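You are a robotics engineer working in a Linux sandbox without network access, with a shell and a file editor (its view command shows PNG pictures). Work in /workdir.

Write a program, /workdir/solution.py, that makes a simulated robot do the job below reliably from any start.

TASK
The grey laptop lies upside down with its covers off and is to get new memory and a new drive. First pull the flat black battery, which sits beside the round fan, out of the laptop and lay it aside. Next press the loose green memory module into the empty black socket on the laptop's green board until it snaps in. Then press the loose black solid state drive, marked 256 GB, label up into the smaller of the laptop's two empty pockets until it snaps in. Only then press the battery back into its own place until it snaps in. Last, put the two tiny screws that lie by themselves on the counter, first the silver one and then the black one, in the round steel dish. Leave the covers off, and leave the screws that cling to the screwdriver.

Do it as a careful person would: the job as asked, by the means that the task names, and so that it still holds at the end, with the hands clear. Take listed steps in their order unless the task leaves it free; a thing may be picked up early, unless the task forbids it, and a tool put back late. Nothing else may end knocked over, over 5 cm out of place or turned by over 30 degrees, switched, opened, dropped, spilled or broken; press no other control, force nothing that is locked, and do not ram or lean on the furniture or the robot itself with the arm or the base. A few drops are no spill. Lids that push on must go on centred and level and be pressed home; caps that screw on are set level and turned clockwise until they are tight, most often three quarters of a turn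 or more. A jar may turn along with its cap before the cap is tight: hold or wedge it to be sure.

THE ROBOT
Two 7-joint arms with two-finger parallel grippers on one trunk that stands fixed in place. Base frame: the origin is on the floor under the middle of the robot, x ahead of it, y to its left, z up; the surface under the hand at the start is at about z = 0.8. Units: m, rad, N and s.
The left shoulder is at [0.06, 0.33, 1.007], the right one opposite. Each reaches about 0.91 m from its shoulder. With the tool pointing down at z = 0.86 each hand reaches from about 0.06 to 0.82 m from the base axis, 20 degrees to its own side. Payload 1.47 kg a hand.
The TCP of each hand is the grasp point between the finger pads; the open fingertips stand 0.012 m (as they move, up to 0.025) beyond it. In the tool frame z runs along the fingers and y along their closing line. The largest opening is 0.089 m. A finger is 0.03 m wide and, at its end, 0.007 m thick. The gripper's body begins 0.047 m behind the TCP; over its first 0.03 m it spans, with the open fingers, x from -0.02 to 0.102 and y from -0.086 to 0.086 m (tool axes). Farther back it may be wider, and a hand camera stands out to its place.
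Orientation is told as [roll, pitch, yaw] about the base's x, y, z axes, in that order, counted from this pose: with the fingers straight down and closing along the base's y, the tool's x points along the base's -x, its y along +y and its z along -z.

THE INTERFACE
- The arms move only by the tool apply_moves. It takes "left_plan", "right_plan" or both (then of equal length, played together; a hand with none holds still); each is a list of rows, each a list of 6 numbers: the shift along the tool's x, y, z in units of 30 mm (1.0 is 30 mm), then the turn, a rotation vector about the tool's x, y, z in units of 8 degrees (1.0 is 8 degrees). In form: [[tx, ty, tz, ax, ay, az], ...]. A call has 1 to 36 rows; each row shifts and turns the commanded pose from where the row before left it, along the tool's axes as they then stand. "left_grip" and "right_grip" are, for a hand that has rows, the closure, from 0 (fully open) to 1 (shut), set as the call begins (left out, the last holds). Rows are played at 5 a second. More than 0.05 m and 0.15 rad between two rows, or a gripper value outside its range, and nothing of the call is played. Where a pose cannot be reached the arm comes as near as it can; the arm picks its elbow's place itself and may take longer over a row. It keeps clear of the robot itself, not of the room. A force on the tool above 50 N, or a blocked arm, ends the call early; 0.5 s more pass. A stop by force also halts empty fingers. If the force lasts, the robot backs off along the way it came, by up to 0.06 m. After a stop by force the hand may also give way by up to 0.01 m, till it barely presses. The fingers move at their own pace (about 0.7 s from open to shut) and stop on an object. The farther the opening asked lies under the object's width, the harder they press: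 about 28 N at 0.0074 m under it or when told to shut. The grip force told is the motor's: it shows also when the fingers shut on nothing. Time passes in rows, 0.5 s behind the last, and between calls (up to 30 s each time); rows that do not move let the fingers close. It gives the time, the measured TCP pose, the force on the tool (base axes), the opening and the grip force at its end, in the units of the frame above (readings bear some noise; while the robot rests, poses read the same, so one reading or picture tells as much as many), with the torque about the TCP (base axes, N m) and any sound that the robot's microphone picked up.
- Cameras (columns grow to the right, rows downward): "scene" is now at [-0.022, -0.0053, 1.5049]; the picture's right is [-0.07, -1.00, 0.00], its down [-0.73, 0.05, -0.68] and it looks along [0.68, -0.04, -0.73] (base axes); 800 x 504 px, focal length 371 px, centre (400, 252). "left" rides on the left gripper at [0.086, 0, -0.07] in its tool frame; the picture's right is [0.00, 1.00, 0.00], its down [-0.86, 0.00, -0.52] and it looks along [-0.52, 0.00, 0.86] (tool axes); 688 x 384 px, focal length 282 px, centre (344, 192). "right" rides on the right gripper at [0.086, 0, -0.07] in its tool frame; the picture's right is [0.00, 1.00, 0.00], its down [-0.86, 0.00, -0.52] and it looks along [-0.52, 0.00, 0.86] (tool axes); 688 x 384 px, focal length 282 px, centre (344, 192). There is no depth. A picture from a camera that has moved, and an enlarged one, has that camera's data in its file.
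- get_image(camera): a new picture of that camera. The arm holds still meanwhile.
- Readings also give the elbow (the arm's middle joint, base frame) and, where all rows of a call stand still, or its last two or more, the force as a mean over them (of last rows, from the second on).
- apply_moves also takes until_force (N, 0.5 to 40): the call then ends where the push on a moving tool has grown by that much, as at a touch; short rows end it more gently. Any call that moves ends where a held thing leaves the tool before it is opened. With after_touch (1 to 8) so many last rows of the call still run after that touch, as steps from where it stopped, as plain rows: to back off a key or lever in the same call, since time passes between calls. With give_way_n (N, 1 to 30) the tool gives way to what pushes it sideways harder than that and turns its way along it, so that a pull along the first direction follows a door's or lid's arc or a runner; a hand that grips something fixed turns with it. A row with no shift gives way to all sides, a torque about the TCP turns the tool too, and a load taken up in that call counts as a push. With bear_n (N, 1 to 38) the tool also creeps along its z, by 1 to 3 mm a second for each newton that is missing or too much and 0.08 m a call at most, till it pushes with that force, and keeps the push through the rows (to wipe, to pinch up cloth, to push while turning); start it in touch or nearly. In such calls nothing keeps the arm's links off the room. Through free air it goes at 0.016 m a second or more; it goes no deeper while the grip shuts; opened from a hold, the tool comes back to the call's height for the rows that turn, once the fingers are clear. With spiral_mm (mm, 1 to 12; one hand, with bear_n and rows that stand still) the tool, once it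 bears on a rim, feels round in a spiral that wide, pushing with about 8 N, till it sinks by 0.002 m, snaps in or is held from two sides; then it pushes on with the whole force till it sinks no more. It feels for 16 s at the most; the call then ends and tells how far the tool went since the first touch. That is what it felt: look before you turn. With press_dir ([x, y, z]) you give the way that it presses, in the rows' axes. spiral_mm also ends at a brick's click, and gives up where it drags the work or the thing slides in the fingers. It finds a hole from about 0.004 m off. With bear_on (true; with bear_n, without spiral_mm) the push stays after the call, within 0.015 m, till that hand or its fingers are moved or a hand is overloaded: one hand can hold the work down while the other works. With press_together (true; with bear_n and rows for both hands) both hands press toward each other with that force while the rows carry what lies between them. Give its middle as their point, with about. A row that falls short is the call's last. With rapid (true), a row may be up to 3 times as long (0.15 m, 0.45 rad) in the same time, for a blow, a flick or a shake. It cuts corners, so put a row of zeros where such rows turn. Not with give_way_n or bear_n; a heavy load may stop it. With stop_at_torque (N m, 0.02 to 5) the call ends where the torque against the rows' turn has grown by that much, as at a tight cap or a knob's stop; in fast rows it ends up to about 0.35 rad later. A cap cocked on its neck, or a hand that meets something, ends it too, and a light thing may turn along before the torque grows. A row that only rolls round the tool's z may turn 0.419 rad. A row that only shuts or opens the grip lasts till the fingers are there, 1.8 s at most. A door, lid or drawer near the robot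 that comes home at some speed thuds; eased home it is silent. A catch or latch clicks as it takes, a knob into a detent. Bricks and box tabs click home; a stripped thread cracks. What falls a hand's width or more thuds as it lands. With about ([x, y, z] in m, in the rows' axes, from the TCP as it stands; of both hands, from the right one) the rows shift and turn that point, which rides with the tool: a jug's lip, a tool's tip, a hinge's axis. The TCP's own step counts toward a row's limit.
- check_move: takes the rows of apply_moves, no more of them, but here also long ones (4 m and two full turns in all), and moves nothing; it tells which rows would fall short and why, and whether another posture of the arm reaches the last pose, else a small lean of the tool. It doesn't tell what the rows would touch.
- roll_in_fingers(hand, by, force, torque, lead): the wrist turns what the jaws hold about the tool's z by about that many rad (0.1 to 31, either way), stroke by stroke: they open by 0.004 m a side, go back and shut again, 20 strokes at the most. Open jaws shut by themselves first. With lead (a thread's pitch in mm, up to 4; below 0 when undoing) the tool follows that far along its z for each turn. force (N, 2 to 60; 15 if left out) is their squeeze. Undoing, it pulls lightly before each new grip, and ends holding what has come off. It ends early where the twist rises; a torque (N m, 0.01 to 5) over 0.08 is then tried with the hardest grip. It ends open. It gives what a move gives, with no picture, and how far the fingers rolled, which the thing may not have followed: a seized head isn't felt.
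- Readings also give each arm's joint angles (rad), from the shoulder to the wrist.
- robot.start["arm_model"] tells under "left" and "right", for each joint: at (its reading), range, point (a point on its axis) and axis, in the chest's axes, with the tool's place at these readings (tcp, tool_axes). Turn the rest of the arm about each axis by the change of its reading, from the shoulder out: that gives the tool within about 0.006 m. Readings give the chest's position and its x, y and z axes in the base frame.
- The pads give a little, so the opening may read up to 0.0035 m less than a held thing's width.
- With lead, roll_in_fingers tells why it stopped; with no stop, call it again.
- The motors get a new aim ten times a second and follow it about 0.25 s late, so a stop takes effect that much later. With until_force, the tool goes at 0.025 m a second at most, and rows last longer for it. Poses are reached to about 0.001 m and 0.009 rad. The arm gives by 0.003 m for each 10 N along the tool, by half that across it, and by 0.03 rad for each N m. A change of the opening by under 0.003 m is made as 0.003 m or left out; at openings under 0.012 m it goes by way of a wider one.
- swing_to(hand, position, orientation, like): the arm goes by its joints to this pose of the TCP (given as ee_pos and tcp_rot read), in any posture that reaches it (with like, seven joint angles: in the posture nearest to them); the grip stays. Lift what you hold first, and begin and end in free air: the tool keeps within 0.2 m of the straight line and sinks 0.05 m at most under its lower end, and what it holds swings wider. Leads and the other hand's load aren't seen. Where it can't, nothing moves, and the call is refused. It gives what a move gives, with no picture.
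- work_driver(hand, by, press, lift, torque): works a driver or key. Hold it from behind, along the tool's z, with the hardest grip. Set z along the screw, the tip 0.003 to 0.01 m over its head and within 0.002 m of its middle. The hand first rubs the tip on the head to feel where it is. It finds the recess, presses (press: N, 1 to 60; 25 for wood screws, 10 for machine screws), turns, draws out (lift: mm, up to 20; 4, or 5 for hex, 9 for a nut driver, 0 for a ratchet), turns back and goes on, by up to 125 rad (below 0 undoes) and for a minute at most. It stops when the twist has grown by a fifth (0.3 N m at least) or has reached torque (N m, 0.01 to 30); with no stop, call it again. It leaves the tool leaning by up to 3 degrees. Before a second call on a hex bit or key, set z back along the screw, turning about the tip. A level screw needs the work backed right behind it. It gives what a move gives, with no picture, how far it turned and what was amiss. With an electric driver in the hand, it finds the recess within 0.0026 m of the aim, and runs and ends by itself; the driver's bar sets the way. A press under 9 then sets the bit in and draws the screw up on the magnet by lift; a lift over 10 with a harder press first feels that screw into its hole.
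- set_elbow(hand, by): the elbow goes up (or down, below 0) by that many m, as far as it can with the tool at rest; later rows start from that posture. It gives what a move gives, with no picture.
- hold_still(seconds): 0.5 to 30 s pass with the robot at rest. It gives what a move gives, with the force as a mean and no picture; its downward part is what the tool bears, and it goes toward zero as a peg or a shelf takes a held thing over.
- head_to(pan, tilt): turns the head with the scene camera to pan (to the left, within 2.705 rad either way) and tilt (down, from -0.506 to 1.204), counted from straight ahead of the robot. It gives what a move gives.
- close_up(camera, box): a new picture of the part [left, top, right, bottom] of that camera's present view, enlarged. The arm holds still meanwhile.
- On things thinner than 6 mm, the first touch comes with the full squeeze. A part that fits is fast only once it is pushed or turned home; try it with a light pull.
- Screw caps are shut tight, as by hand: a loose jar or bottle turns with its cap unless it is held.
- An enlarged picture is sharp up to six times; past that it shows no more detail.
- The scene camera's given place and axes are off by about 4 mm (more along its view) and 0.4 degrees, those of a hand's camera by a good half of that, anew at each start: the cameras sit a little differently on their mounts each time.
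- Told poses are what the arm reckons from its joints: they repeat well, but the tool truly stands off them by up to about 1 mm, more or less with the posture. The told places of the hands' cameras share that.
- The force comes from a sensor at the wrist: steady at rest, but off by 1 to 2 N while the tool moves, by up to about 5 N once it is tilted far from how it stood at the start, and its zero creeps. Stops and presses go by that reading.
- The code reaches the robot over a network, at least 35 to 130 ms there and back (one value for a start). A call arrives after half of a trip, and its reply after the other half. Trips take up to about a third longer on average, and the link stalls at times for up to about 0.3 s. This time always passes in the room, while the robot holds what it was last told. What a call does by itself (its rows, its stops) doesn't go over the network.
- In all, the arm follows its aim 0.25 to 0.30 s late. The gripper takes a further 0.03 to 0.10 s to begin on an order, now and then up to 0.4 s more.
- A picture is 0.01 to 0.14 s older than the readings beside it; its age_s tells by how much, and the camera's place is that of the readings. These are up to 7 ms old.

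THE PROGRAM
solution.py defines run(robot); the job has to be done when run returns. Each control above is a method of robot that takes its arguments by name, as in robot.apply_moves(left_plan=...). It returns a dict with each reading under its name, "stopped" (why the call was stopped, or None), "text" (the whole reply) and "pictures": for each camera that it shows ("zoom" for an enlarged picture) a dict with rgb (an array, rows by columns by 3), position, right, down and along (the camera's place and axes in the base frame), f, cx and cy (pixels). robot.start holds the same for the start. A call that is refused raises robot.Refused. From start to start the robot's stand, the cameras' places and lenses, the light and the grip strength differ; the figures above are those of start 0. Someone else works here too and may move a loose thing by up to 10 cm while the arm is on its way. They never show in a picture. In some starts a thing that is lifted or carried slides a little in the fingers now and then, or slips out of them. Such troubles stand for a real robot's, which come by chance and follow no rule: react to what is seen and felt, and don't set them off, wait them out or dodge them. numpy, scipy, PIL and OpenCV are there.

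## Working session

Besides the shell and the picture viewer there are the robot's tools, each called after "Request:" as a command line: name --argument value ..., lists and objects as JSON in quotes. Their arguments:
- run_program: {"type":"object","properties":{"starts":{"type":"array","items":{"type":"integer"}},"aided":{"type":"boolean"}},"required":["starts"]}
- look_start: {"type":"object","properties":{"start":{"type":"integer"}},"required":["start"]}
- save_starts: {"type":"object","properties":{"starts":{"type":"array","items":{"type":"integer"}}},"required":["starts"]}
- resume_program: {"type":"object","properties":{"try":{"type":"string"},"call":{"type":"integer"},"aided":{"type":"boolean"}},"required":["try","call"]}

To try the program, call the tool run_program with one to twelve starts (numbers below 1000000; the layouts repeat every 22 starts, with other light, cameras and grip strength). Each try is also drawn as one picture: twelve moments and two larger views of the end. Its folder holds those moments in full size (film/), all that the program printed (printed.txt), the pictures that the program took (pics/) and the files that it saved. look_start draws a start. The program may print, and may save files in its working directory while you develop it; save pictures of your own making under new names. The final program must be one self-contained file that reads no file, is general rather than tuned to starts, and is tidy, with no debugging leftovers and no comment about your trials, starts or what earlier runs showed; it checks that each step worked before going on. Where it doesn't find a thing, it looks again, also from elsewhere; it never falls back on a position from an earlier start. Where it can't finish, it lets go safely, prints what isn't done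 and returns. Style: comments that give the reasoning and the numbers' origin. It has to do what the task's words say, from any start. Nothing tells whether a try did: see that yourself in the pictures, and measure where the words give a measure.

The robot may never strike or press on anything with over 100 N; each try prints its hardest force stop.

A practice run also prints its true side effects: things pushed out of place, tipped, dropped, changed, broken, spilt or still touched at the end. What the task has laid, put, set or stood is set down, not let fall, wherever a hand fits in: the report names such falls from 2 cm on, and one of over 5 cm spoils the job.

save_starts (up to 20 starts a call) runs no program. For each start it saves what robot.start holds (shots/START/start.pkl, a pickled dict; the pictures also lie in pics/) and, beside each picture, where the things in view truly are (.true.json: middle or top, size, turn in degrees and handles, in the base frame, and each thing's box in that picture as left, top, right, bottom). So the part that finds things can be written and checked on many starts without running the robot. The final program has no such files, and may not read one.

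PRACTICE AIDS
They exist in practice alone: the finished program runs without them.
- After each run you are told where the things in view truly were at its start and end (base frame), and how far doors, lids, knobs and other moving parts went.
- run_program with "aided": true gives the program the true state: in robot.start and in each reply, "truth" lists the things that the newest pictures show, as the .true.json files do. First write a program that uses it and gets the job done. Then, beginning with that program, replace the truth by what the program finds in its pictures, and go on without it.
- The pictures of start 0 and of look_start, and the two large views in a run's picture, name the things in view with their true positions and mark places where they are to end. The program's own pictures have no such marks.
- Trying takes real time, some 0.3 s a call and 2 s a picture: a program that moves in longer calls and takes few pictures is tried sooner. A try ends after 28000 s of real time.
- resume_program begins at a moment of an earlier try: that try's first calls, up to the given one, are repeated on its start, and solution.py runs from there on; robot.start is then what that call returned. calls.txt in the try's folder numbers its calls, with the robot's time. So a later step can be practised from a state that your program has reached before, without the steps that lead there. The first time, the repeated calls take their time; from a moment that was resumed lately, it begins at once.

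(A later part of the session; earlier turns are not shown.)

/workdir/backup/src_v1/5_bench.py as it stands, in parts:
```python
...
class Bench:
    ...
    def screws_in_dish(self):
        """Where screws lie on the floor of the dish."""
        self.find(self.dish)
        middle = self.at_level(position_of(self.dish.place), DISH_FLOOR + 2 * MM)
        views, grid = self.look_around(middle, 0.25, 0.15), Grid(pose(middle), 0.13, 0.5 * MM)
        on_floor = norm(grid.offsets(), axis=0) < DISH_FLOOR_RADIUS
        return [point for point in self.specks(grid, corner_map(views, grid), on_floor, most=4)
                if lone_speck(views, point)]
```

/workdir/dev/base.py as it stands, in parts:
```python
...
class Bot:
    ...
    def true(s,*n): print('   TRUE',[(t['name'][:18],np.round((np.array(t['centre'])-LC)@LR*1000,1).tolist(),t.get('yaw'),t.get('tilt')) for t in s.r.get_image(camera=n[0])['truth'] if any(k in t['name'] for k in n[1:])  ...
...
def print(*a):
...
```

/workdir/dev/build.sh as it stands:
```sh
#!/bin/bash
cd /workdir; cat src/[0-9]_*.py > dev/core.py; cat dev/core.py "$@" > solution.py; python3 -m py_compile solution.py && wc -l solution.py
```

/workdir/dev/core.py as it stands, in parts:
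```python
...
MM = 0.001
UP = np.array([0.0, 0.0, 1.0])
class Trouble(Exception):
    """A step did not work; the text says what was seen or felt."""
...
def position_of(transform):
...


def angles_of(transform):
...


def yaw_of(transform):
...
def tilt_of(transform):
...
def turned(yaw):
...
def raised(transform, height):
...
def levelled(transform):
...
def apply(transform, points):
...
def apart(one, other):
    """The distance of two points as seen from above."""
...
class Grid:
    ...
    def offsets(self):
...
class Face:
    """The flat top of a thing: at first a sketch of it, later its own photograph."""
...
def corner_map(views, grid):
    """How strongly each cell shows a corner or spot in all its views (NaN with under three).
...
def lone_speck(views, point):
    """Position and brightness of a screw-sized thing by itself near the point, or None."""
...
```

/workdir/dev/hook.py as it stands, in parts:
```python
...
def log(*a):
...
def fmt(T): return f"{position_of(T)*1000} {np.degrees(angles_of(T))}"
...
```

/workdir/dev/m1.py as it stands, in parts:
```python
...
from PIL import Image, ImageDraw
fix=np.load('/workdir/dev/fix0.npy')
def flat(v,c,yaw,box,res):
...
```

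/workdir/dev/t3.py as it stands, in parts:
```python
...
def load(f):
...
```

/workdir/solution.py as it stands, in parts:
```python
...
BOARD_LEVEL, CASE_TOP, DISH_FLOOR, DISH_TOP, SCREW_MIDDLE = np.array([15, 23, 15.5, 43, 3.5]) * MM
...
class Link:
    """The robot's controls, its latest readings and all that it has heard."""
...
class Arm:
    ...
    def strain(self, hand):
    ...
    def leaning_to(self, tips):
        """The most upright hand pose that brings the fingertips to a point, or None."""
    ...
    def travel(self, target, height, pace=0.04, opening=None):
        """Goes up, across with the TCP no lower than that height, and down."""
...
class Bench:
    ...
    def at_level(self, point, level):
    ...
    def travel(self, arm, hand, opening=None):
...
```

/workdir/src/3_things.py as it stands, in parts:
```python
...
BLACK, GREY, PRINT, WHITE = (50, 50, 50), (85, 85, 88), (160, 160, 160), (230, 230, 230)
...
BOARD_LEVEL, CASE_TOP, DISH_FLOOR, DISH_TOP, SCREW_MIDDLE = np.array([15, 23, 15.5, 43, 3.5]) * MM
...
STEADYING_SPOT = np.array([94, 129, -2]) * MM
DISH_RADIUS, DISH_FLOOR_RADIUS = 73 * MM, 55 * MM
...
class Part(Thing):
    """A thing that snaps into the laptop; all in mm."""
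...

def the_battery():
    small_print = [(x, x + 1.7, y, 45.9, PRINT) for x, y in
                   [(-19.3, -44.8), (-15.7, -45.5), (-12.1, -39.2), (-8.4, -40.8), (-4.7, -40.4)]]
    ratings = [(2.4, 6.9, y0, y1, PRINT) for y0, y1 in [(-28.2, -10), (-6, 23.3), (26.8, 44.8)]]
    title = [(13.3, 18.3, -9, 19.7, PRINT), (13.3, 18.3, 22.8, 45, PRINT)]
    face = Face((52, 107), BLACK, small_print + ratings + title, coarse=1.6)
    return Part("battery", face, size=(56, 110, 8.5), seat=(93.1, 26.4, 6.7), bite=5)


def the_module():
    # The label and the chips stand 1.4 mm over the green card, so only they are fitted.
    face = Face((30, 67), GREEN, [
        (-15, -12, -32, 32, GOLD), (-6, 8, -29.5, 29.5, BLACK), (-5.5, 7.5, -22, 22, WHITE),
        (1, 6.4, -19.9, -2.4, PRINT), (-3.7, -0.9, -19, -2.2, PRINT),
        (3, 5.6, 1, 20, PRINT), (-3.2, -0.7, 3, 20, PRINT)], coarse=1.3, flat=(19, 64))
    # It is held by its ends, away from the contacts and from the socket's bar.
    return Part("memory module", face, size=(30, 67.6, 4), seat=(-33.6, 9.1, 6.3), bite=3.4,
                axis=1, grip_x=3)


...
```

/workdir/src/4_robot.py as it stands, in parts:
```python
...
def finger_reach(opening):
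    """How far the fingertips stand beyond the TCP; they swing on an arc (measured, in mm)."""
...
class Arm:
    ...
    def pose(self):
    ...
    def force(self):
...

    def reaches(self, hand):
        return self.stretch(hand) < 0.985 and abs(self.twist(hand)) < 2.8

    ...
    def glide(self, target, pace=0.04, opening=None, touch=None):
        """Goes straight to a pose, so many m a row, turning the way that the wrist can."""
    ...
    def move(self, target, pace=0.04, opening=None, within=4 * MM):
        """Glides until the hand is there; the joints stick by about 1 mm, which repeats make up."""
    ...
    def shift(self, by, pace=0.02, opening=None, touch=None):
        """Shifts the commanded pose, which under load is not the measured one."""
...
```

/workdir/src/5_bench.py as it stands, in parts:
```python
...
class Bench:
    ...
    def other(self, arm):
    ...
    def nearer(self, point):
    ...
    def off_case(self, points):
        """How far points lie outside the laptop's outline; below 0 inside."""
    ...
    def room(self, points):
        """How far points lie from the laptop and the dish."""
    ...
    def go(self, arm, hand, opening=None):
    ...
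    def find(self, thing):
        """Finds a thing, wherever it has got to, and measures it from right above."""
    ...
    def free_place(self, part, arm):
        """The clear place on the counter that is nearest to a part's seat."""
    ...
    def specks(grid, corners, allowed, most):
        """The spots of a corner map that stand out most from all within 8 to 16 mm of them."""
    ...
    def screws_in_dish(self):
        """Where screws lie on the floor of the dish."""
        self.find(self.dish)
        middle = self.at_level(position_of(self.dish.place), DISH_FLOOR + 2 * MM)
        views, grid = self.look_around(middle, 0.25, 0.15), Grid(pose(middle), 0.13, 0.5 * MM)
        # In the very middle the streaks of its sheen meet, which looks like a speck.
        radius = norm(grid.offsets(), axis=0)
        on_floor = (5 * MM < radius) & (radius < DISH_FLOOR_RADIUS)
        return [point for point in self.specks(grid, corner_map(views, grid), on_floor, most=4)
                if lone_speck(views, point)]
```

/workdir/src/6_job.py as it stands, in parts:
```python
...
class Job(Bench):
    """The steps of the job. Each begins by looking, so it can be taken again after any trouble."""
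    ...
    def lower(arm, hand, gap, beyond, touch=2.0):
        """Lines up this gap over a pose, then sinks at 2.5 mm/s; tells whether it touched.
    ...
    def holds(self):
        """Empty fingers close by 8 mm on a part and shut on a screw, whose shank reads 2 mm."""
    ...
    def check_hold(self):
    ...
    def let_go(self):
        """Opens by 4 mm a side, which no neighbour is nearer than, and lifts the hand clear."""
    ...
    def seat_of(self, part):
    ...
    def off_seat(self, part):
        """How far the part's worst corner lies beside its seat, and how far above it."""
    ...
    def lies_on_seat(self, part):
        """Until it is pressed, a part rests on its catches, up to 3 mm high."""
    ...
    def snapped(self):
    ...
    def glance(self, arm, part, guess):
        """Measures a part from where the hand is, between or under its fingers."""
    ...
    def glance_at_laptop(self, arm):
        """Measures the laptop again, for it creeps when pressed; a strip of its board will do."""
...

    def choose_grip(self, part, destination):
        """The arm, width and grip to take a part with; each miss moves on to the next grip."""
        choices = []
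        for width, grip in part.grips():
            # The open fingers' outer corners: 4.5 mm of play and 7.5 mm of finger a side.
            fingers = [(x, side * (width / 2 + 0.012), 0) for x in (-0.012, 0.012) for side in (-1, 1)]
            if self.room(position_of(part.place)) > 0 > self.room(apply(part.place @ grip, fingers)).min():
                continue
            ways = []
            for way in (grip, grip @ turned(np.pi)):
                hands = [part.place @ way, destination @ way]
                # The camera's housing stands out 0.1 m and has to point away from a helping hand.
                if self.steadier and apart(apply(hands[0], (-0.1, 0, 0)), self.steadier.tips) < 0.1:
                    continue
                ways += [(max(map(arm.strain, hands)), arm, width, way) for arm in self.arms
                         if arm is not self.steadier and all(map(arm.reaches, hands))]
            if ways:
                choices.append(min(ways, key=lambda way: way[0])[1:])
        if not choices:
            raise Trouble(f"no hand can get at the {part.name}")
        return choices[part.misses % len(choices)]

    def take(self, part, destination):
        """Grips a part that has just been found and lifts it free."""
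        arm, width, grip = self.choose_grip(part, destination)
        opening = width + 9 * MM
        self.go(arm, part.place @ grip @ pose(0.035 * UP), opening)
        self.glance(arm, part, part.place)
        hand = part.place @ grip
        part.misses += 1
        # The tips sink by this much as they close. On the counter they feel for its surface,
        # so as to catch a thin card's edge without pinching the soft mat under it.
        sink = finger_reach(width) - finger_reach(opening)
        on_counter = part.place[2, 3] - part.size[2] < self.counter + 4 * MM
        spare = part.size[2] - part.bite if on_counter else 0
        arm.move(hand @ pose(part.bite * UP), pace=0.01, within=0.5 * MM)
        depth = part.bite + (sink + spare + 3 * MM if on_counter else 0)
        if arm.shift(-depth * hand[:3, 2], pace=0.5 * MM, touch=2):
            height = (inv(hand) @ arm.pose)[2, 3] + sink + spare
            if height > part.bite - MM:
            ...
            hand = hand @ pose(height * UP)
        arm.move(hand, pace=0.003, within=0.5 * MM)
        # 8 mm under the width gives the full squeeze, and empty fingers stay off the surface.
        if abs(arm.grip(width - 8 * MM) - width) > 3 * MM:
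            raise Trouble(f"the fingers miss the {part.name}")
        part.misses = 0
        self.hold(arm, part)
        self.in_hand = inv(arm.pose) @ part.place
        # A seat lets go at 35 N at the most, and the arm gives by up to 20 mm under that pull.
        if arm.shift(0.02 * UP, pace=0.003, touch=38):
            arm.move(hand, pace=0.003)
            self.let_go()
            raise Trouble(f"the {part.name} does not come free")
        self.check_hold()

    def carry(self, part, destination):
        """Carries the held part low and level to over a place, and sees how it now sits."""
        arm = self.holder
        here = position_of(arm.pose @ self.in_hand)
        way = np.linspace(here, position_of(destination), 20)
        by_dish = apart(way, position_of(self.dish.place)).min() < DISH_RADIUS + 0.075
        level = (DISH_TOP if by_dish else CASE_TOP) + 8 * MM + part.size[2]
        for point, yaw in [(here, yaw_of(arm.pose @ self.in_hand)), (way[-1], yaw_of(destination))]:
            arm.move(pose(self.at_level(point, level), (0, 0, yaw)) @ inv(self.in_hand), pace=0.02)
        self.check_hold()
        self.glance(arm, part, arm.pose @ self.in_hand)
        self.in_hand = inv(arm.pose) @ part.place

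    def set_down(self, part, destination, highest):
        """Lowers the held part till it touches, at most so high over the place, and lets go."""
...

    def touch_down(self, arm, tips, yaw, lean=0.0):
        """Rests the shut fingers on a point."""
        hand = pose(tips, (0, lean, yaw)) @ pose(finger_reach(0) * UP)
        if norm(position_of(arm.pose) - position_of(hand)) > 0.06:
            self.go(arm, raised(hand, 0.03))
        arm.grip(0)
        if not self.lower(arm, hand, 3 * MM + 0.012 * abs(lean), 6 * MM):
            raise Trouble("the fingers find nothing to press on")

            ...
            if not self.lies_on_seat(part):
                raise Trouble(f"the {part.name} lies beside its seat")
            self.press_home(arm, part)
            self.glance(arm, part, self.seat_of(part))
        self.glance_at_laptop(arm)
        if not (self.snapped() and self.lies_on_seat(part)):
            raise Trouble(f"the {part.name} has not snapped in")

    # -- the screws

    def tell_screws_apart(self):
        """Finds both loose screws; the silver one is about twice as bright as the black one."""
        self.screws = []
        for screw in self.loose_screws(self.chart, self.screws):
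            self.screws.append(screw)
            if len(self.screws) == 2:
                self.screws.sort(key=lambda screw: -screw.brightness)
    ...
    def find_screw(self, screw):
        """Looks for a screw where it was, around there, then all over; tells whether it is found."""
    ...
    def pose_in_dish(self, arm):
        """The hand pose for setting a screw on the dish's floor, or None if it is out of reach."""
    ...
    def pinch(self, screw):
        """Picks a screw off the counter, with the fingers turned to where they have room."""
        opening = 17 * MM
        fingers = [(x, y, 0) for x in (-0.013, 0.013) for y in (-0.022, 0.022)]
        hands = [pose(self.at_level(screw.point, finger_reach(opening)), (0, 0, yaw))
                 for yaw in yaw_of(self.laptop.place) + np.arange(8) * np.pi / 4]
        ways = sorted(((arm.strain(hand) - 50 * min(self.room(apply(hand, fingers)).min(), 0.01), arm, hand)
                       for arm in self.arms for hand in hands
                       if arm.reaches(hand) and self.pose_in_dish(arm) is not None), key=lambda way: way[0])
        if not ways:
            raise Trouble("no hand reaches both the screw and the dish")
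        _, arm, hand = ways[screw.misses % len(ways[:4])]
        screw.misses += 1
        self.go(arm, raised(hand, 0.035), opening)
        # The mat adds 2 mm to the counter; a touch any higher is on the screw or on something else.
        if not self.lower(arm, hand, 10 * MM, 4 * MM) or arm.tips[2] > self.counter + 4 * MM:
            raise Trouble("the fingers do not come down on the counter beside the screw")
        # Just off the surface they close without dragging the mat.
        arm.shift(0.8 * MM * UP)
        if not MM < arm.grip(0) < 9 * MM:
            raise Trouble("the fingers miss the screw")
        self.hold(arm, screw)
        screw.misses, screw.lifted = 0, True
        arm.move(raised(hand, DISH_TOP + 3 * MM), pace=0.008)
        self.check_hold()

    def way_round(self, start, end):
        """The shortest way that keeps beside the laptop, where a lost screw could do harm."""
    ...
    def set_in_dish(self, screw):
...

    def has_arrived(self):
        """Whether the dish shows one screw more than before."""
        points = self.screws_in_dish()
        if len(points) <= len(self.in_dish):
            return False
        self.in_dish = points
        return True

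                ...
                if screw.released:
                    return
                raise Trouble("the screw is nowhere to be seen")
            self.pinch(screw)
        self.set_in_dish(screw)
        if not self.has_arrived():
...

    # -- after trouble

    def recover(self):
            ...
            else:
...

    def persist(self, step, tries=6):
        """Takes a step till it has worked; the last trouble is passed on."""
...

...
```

```bash
cd /workdir && cat > dev/ed.py <<'EOF'
def sub(path, old, new):
    path='/workdir/'+path
    s=open(path).read(); assert s.count(old)==1,(path,old,s.count(old)); open(path,'w').write(s.replace(old,new))
def between(path, start, end, new):
    path='/workdir/'+path
    s=open(path).read(); assert s.count(start)==1,(start,s.count(start)); i=s.index(start); j=s.index(end,i+1)
    open(path,'w').write(s[:i]+new+s[j:])
EOF
python3 - <<'EOF'
import sys; sys.path.insert(0,'/workdir/dev')
from ed import *
between('src/3_things.py','def the_battery','def the_module','''def the_battery():
    small_print = [(x, x + 1.7, y, 46.3, PRINT) for x, y in
                   [(-19.5, -45.2), (-15.8, -45.9), (-12.2, -39.6), (-8.5, -41.2), (-4.7, -40.8)]]
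    ratings = [(2.4, 7, y0, y1, PRINT) for y0, y1 in [(-28.5, -10.1), (-6.1, 23.5), (27, 45.2)]]
    title = [(13.4, 18.5, -9.1, 19.9, PRINT), (13.4, 18.5, 23, 45.4, PRINT)]
    face = Face((52, 107), BLACK, small_print + ratings + title, coarse=1.6)
    return Part("battery", face, size=(56, 110, 8.5), seat=(93.3, 26.6, 6.7), bite=5)


''')
sub('src/3_things.py','seat=(-33.6, 9.1, 6.3)','seat=(-33.3, 9.1, 6.3)')
sub('src/4_robot.py','''    def reaches(self, hand):''','''    def underside(self, hand):
        """The lowest point of the gripper's body, which a tilt brings down; sizes as told."""
        corners = [(x, y, 0.047) for x, half in [(0.02, 0.086), (-0.102, 0.04)] for y in (-half, half)]
        return apply(hand, corners)[:, 2].min()

    def reaches(self, hand):''')
between('src/5_bench.py',"        # In the very middle the streaks","                if lone_speck(views, point)]",'''        on_floor = norm(grid.offsets(), axis=0) < DISH_FLOOR_RADIUS
        # In the very middle the streaks of its sheen meet, which looks like a speck.
        return [point for point in self.specks(grid, corner_map(views, grid), on_floor, most=5)
''')
sub('src/5_bench.py',"                if lone_speck(views, point)]","                if apart(point, middle) > 5 * MM and lone_speck(views, point)]")

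J='src/6_job.py'
sub(J,'''                         if arm is not self.steadier and all(map(arm.reaches, hands))]''',
'''                         if arm is not self.steadier and all(map(arm.reaches, hands))
                         and arm.underside(hands[0]) > self.counter + CASE_TOP + 5 * MM]''')
sub(J,'''        arm, width, grip = self.choose_grip(part, destination)
''','''        part.misses += 1
        arm, width, grip = self.choose_grip(part, destination, part.misses - 1)
''')
sub(J,'''        hand = part.place @ grip
        part.misses += 1
''','''        hand, at_rest = part.place @ grip, arm.force[2]
''')
sub(J,'''    def choose_grip(self, part, destination):
        """The arm, width and grip to take a part with; each miss moves on to the next grip."""''',
'''    def choose_grip(self, part, destination, rank):
        """The arm, width and grip to take a part with: the best for rank 0, then each in turn."""''')
sub(J,'choices[part.misses % len(choices)]','choices[rank % len(choices)]')
between(J,"        # A seat lets go at 35 N at the most","    def carry",'''        # A seat lets go at 35 N at the most; both arms together give by 40 mm under that pull.
        rise, pull = 0.0, 0.0
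        while pull < 36 and rise < (0.045 if pull > 4 else 0.015):
            arm.shift(5 * MM * UP, pace=0.003)
            rise, pull = rise + 5 * MM, at_rest - arm.force[2]
        if pull > 4:
            arm.shift(-rise * UP, pace=0.003)
            self.let_go()
            raise Trouble(f"the {part.name} does not come free")
        self.check_hold()

''')
between(J,"    def touch_down","    # -- the screws",'''    def touch_down(self, arm, tips, opening=0.0):
        """Rests the fingertips, posed like that, on what lies there."""
        hand = tips @ pose(finger_reach(opening) * UP)
        if norm(position_of(arm.pose) - position_of(hand)) > 0.06:
            self.go(arm, raised(hand, 0.025))
        arm.move(raised(hand, 0.025))
        arm.grip(opening)
        # A tilt brings a finger's corner, 12 mm from its middle, down first.
        if not self.lower(arm, hand, 3 * MM + 0.012 * tilt_of(hand), 6 * MM):
            raise Trouble("the fingers find nothing to press on")

    def slide(self, arm, part):
        """Drags a part toward its seat, by 30 mm at the most, with a fingertip on each half of it."""
        part.misses += 1
        self.touch_down(arm, min(part.place, part.place @ turned(np.pi), key=arm.strain), part.size[1] / 2)
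        start, seat = levelled(part.place), self.seat_of(part)
        way = (position_of(seat) - position_of(start)) * (1, 1, 0)
        end = pose(position_of(start) + way * min(1, 0.03 / (norm(way) + MM)), angles_of(seat))
        # 2.5 mm more bear on it with about 4 N.
        arm.shift(-2.5 * MM * UP)
        arm.glide(end @ inv(start) @ arm.pose, pace=MM)
        arm.shift(0.03 * UP, pace=0.008)
        self.glance(arm, part, end)
        self.glance_at_laptop(arm)

    def press_home(self, arm, part):
        """Presses a part that lies on its seat till it snaps; push fits take 35 N at the most.

        A step of 1.5 mm adds about 3 N. Under load the arm springs outward and would shove the
        laptop along, so each step also takes back the drift and yields 0.3 mm to each newton
        from the side.
        """
        self.touch_down(arm, pose(apply(part.place, (part.press_x, 0, 0)), (0, 0, yaw_of(arm.pose))))
        anchor, total = position_of(arm.pose), np.zeros(3)
        while not self.snapped() and arm.force[2] < 37 and total[2] > -0.03:
            sideways = 0.7 * (anchor - position_of(arm.pose)) + 0.3 * MM * arm.force
            step = np.array([*np.clip(sideways[:2], -1.5 * MM, 1.5 * MM), -1.5 * MM])
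            arm.shift(step)
            total += step
        arm.shift(-total, pace=0.004)
        arm.shift(0.025 * UP)
        arm.grip(0.08)
        self.glance(arm, part, self.seat_of(part))
        self.glance_at_laptop(arm)

    def steady_laptop(self):
        """Rests one hand on the laptop, which weighs less than the battery's catch holds."""
        spot = apply(self.laptop.place, STEADYING_SPOT)
        toward = position_of(self.battery.place) - spot
        arm = min(self.arms, key=lambda arm: arm.shoulder @ toward)
        # Its camera points away from the battery, and it leans away to leave the other hand room.
        self.touch_down(arm, pose(spot, (0, -0.3, np.arctan2(toward[1], toward[0]))))
        self.steadier = arm

    def take_battery_out(self):
        battery = self.battery
        if self.holder is None:
            self.find(self.laptop)
            if battery.place is None:
                battery.place = self.seat_of(battery)
            self.find(battery)
            if self.lies_on_seat(battery):
                self.steady_laptop()
            arm = self.other(self.steadier) if self.steadier else self.nearer(position_of(battery.place))
            self.take(battery, self.free_place(battery, arm))
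        if self.steadier:
            self.steadier.shift(0.05 * UP, pace=0.01)
        aside = self.free_place(battery, self.holder)
        self.carry(battery, aside)
        # From here on the place counts as taken, by the battery or by what kept it from lying flat.
        grid, corners = self.chart
        corners[apart(grid.points(), position_of(aside)) < 0.03] = np.nan
        self.set_down(battery, aside, highest=5 * MM)
        self.steadier = None

    def fit_in(self, part):
        if self.holder is None:
            self.find(self.laptop)
            self.find(part)
            # Close to its seat a part leaves the fingers little room and is slid there;
            # from farther off it is lifted. After three misses the other way gets its turn.
            close, other_way = self.off_seat(part)[0] < 12 * MM, part.misses // 3 % 2
            if close == other_way or self.off_case(position_of(part.place)) > 0:
                self.take(part, self.seat_of(part))
        arm = self.holder or self.nearer(position_of(part.place))
        if self.holder is not None:
            self.carry(part, self.seat_of(part))
            self.glance_at_laptop(arm)
            # The drive's pocket has no room for fingers: they meet its walls 8 mm over the seat.
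            self.set_down(part, self.seat_of(part), highest=(10 if part is self.drive else 5) * MM)
        for _ in range(2):
            if not self.snapped() and self.off_seat(part)[0] > 2.5 * MM:
                self.slide(arm, part)
        if not self.lies_on_seat(part):
            raise Trouble(f"the {part.name} lies beside its seat")
        if not self.snapped():
            self.press_home(arm, part)
        if not (self.snapped() and self.lies_on_seat(part)):
            raise Trouble(f"the {part.name} has not snapped in")

''')
between(J,"    def has_arrived","    # -- after trouble",'''    def has_arrived(self, screw):
        """Whether the dish shows one screw more than before, or one where this one was let go."""
        points = self.screws_in_dish()
        arrived = len(points) > len(self.in_dish) or (
            screw.released and any(apart(point, screw.point) < 12 * MM for point in points))
        if arrived:
            self.in_dish = points
        return arrived

    def clear_away(self, number):
        screw = self.screws[number]
        if self.holder is None:
            if screw.lifted and self.has_arrived(screw):
                return
            if not self.find_screw(screw):
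                if not screw.released:
                    raise Trouble("the screw is nowhere to be seen")
                # Let go on the dish's floor and nowhere on the counter, it is lost in the sheen.
                self.in_dish.append(screw.point)
                return
            self.pinch(screw)
        self.set_in_dish(screw)
        if not self.has_arrived(screw):
            raise Trouble("the screw does not show in the dish")

''')
sub(J,'def persist(self, step, tries=6)','def persist(self, step, tries=10)')
EOF
grep -n "snapped" src/6_job.py
```

```text
54:    def snapped(self):
194:        while not self.snapped() and arm.force[2] < 37 and total[2] > -0.03:
251:            if not self.snapped() and self.off_seat(part)[0] > 2.5 * MM:
255:        if not self.snapped():
257:        if not (self.snapped() and self.lies_on_seat(part)):
258:            raise Trouble(f"the {part.name} has not snapped in")
```

```bash
cd /workdir && python3 - <<'EOF'
import sys; sys.path.insert(0,'/workdir/dev')
from ed import *
J='src/6_job.py'
sub(J,'''            self.find(part)
            # Close''','''            self.find(part)
            if self.snapped() and self.lies_on_seat(part):
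                return
            # Close''')
sub(J,'''        """
        self.touch_down(arm, pose(apply(part.place''','''        """
        part.misses += 1
        self.touch_down(arm, pose(apply(part.place''')
between(J,"        fingers = [(x, y, 0) for x in (-0.013","        screw.misses += 1",'''        fingers = [(x, y, 0) for x in (-0.013, 0, 0.013) for y in (-0.022, 0, 0.022)]
        # Where room is short, the screw is taken 8 mm off the fingers' middle, near their edge.
        hands = [pose(self.at_level(screw.point, finger_reach(opening)), (0, 0, yaw)) @ pose((x, 0, 0))
                 for yaw in yaw_of(self.laptop.place) + np.arange(8) * np.pi / 4 for x in (0, 8 * MM, -8 * MM)]

        def cost(way):
            arm, hand = way
            room = min(self.room(apply(hand, fingers)).min(), 0.01)
            return arm.strain(hand) - 50 * room + 20 * apart(position_of(hand), screw.point)

        ways = sorted(((arm, hand) for arm in self.arms for hand in hands
                       if arm.reaches(hand) and self.pose_in_dish(arm) is not None), key=cost)[:4]
        if not ways:
            raise Trouble("no hand reaches both the screw and the dish")
        arm, hand = ways[screw.misses % len(ways)]
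''')
EOF
cat > dev/tails/inject.py <<'EOF'

# ---- injected drops (practice only)
_run=run
DROPS={'battery':1,'memory module':1,'drive':2,'battery2':1,'screw':1}
def run(robot):
    global RNG,LEFT
    RNG=np.random.default_rng(int(np.asarray(robot.start['pictures']['scene']['rgb'],np.int64).sum()))
    LEFT=dict(DROPS)
    _run(robot)
def _drop(job,arm):
    w=arm.opening
    arm.grip(w+6*MM); arm.shift(0.02*UP); arm.grip(max(w-8*MM,0))
    raise Trouble('INJECTED')
_carry=Job.carry
def _carry2(self,part,destination):
    seat=self.seat_of(part);inward=apart(position_of(destination),position_of(seat))<0.01
    key=part.name+('2' if part is self.battery and inward else '')
    if LEFT.get(key,0)>0:
        LEFT[key]-=1;arm=self.holder
        other=position_of(arm.pose@self.in_hand) if inward else position_of(destination)
        d=other-position_of(seat);d[2]=0;L=norm(d)
        dist=min(L,np.exp(RNG.uniform(np.log(0.003),np.log(0.03))) if RNG.random()<(0.35 if key!='drive' else 0.0 if LEFT[key] else 1) else RNG.uniform(0.03,0.2 if part is self.battery else 0.17))
        p=position_of(seat)+d/L*dist+[*RNG.normal(0,0.002,2),0]
        where=pose(p,(0,0,yaw_of(seat)+RNG.normal(0,0.06)))
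        _carry(self,part,where)
        log('! inject',part.name,fmt(inv(seat)@where))
        _drop(self,arm)
    return _carry(self,part,destination)
Job.carry=_carry2
_sid=Job.set_in_dish
def _sid2(self,screw):
    n=getattr(screw,'drops',0)
    if n<LEFT.get('screw',0):
        screw.drops=n+1;arm=self.holder
        way=[arm.tips,*self.way_round(arm.tips,position_of(self.dish.place))]
        seg=np.array([apart(a,b) for a,b in zip(way,way[1:])]);s=RNG.uniform(0,seg.sum()-0.03)
        for a,b,l in zip(way,way[1:],seg):
            p=a+(b-a)*min(1,s/l);s-=l
            lev=DISH_TOP+(12 if apart(p,way[-1])<0.12 else 3)*MM
            h=arm.leaning_to(self.at_level(p,lev));arm.travel(h,h[2,3],pace=0.02)
            if s<=0: break
        log('! inject screw',arm.tips*1000,'r',round(apart(arm.tips,way[-1])*1000))
        arm.grip(12*MM);arm.grip(0);raise Trouble('INJECTED')
    return _sid(self,screw)
Job.set_in_dish=_sid2
EOF
cat >> dev/hook.py <<'EOF'
_call2=Link.call
def _truthspy(self,control,**k):
    r=_call2(self,control,**k)
    if control=='close_up' and r.get('truth'):
        seen=self.__dict__.setdefault('seen',[])
        for t in r['truth']:
            n=t.get('name','')
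            if any(w in n for w in('laptop screw','drive','module','battery','dish')) and 'driver' not in n:
                p=np.array(t.get('middle') or t.get('top'))
                if not any(m==n and norm(q-p)<0.003 for m,q in seen):
                    seen.append((n,p));log('T',n,p*1000,{a:b for a,b in t.items() if 'turn' in a or 'tilt' in a or 'lying' in a})
    return r
Link.call=_truthspy
EOF
python3 -c "
import json,glob
j=json.load(open(sorted(glob.glob('shots/0/pics/*.true.json'))[0])); print(type(j), str(j)[:700])"; grep -n "truth" dev/base.py dev/x1.py runs/008_start1/solution.py | head -5; dev/build.sh dev/hook.py dev/tails/inject.py
```

```text
<class 'dict'> {'time_s': 0.0, 'things': [{'name': 'laptop', 'centre': [0.454, 0.027, 0.816], 'size': [0.344, 0.246, 0.014], 'yaw': -85.0, 'tilt': 0, 'foot_top_z': [0.809, 0.823], 'box': [24, 0, 389, 226]}, {'name': 'steel parts dish', 'centre': [0.69, -0.07, 0.822], 'size': [0.15, 0.146, 0.042], 'yaw': -90.0, 'tilt': 1, 'foot_top_z': [0.799, 0.845], 'box': [145, 242, 249, 314]}, {'name': 'laptop lid', 'centre': [0.453, 0.027, 0.805], 'handles': [[0.332, 0.016, 0.805]], 'moves': 'turns', 'axis': [0.09, -1.0, 0.0], 'pivot': [0.572, 0.038, 0.809], 'now': -0.0, 'shut_open': [0.0, 135.0]}, {'name': 'laptop battery', 'centre': [0.505, -0.011, 0.818], 'size': [0.112, 0.058, 0.009], 'yaw': -85.0, 'tilt': 0, 'foot
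dev/base.py:41:    def true(s,*n): print('   TRUE',[(t['name'][:18],np.round((np.array(t['centre'])-LC)@LR*1000,1).tolist(),t.get('yaw'),t.get('tilt')) for t in s.r.get_image(camera=n[0])['truth'] if any(k in t['name'] for k in n[1:]) or t['name']=='laptop'])
dev/base.py:44:        pickle.dump(dict(pic=p,truth=r.get('truth'),state={k:v for k,v in s.last.items() if k not in('pictures','truth')}),open(name+'.pkl','wb'))
runs/008_start1/solution.py:41:    def true(s,*n): print('   TRUE',[(t['name'][:18],np.round((np.array(t['centre'])-LC)@LR*1000,1).tolist(),t.get('yaw'),t.get('tilt')) for t in s.r.get_image(camera=n[0])['truth'] if any(k in t['name'] for k in n[1:]) or t['name']=='laptop'])
runs/008_start1/solution.py:44:        pickle.dump(dict(pic=p,truth=r.get('truth'),state={k:v for k,v in s.last.items() if k not in('pictures','truth')}),open(name+'.pkl','wb'))
runs/008_start1/solution.py:77:        for t in r.get('truth',[]):
1364 solution.py
```

```bash
cd /workdir && sed -i "s/t.get('middle') or t.get('top')/t.get('centre') or t.get('top') or [0,0,0]/" dev/hook.py && dev/build.sh dev/hook.py dev/tails/inject.py && python3 -m pyflakes dev/core.py 2>&1 | head; cp -r src backup/src_v2
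```

```text
1364 solution.py
python3.13: No module named pyflakes
```

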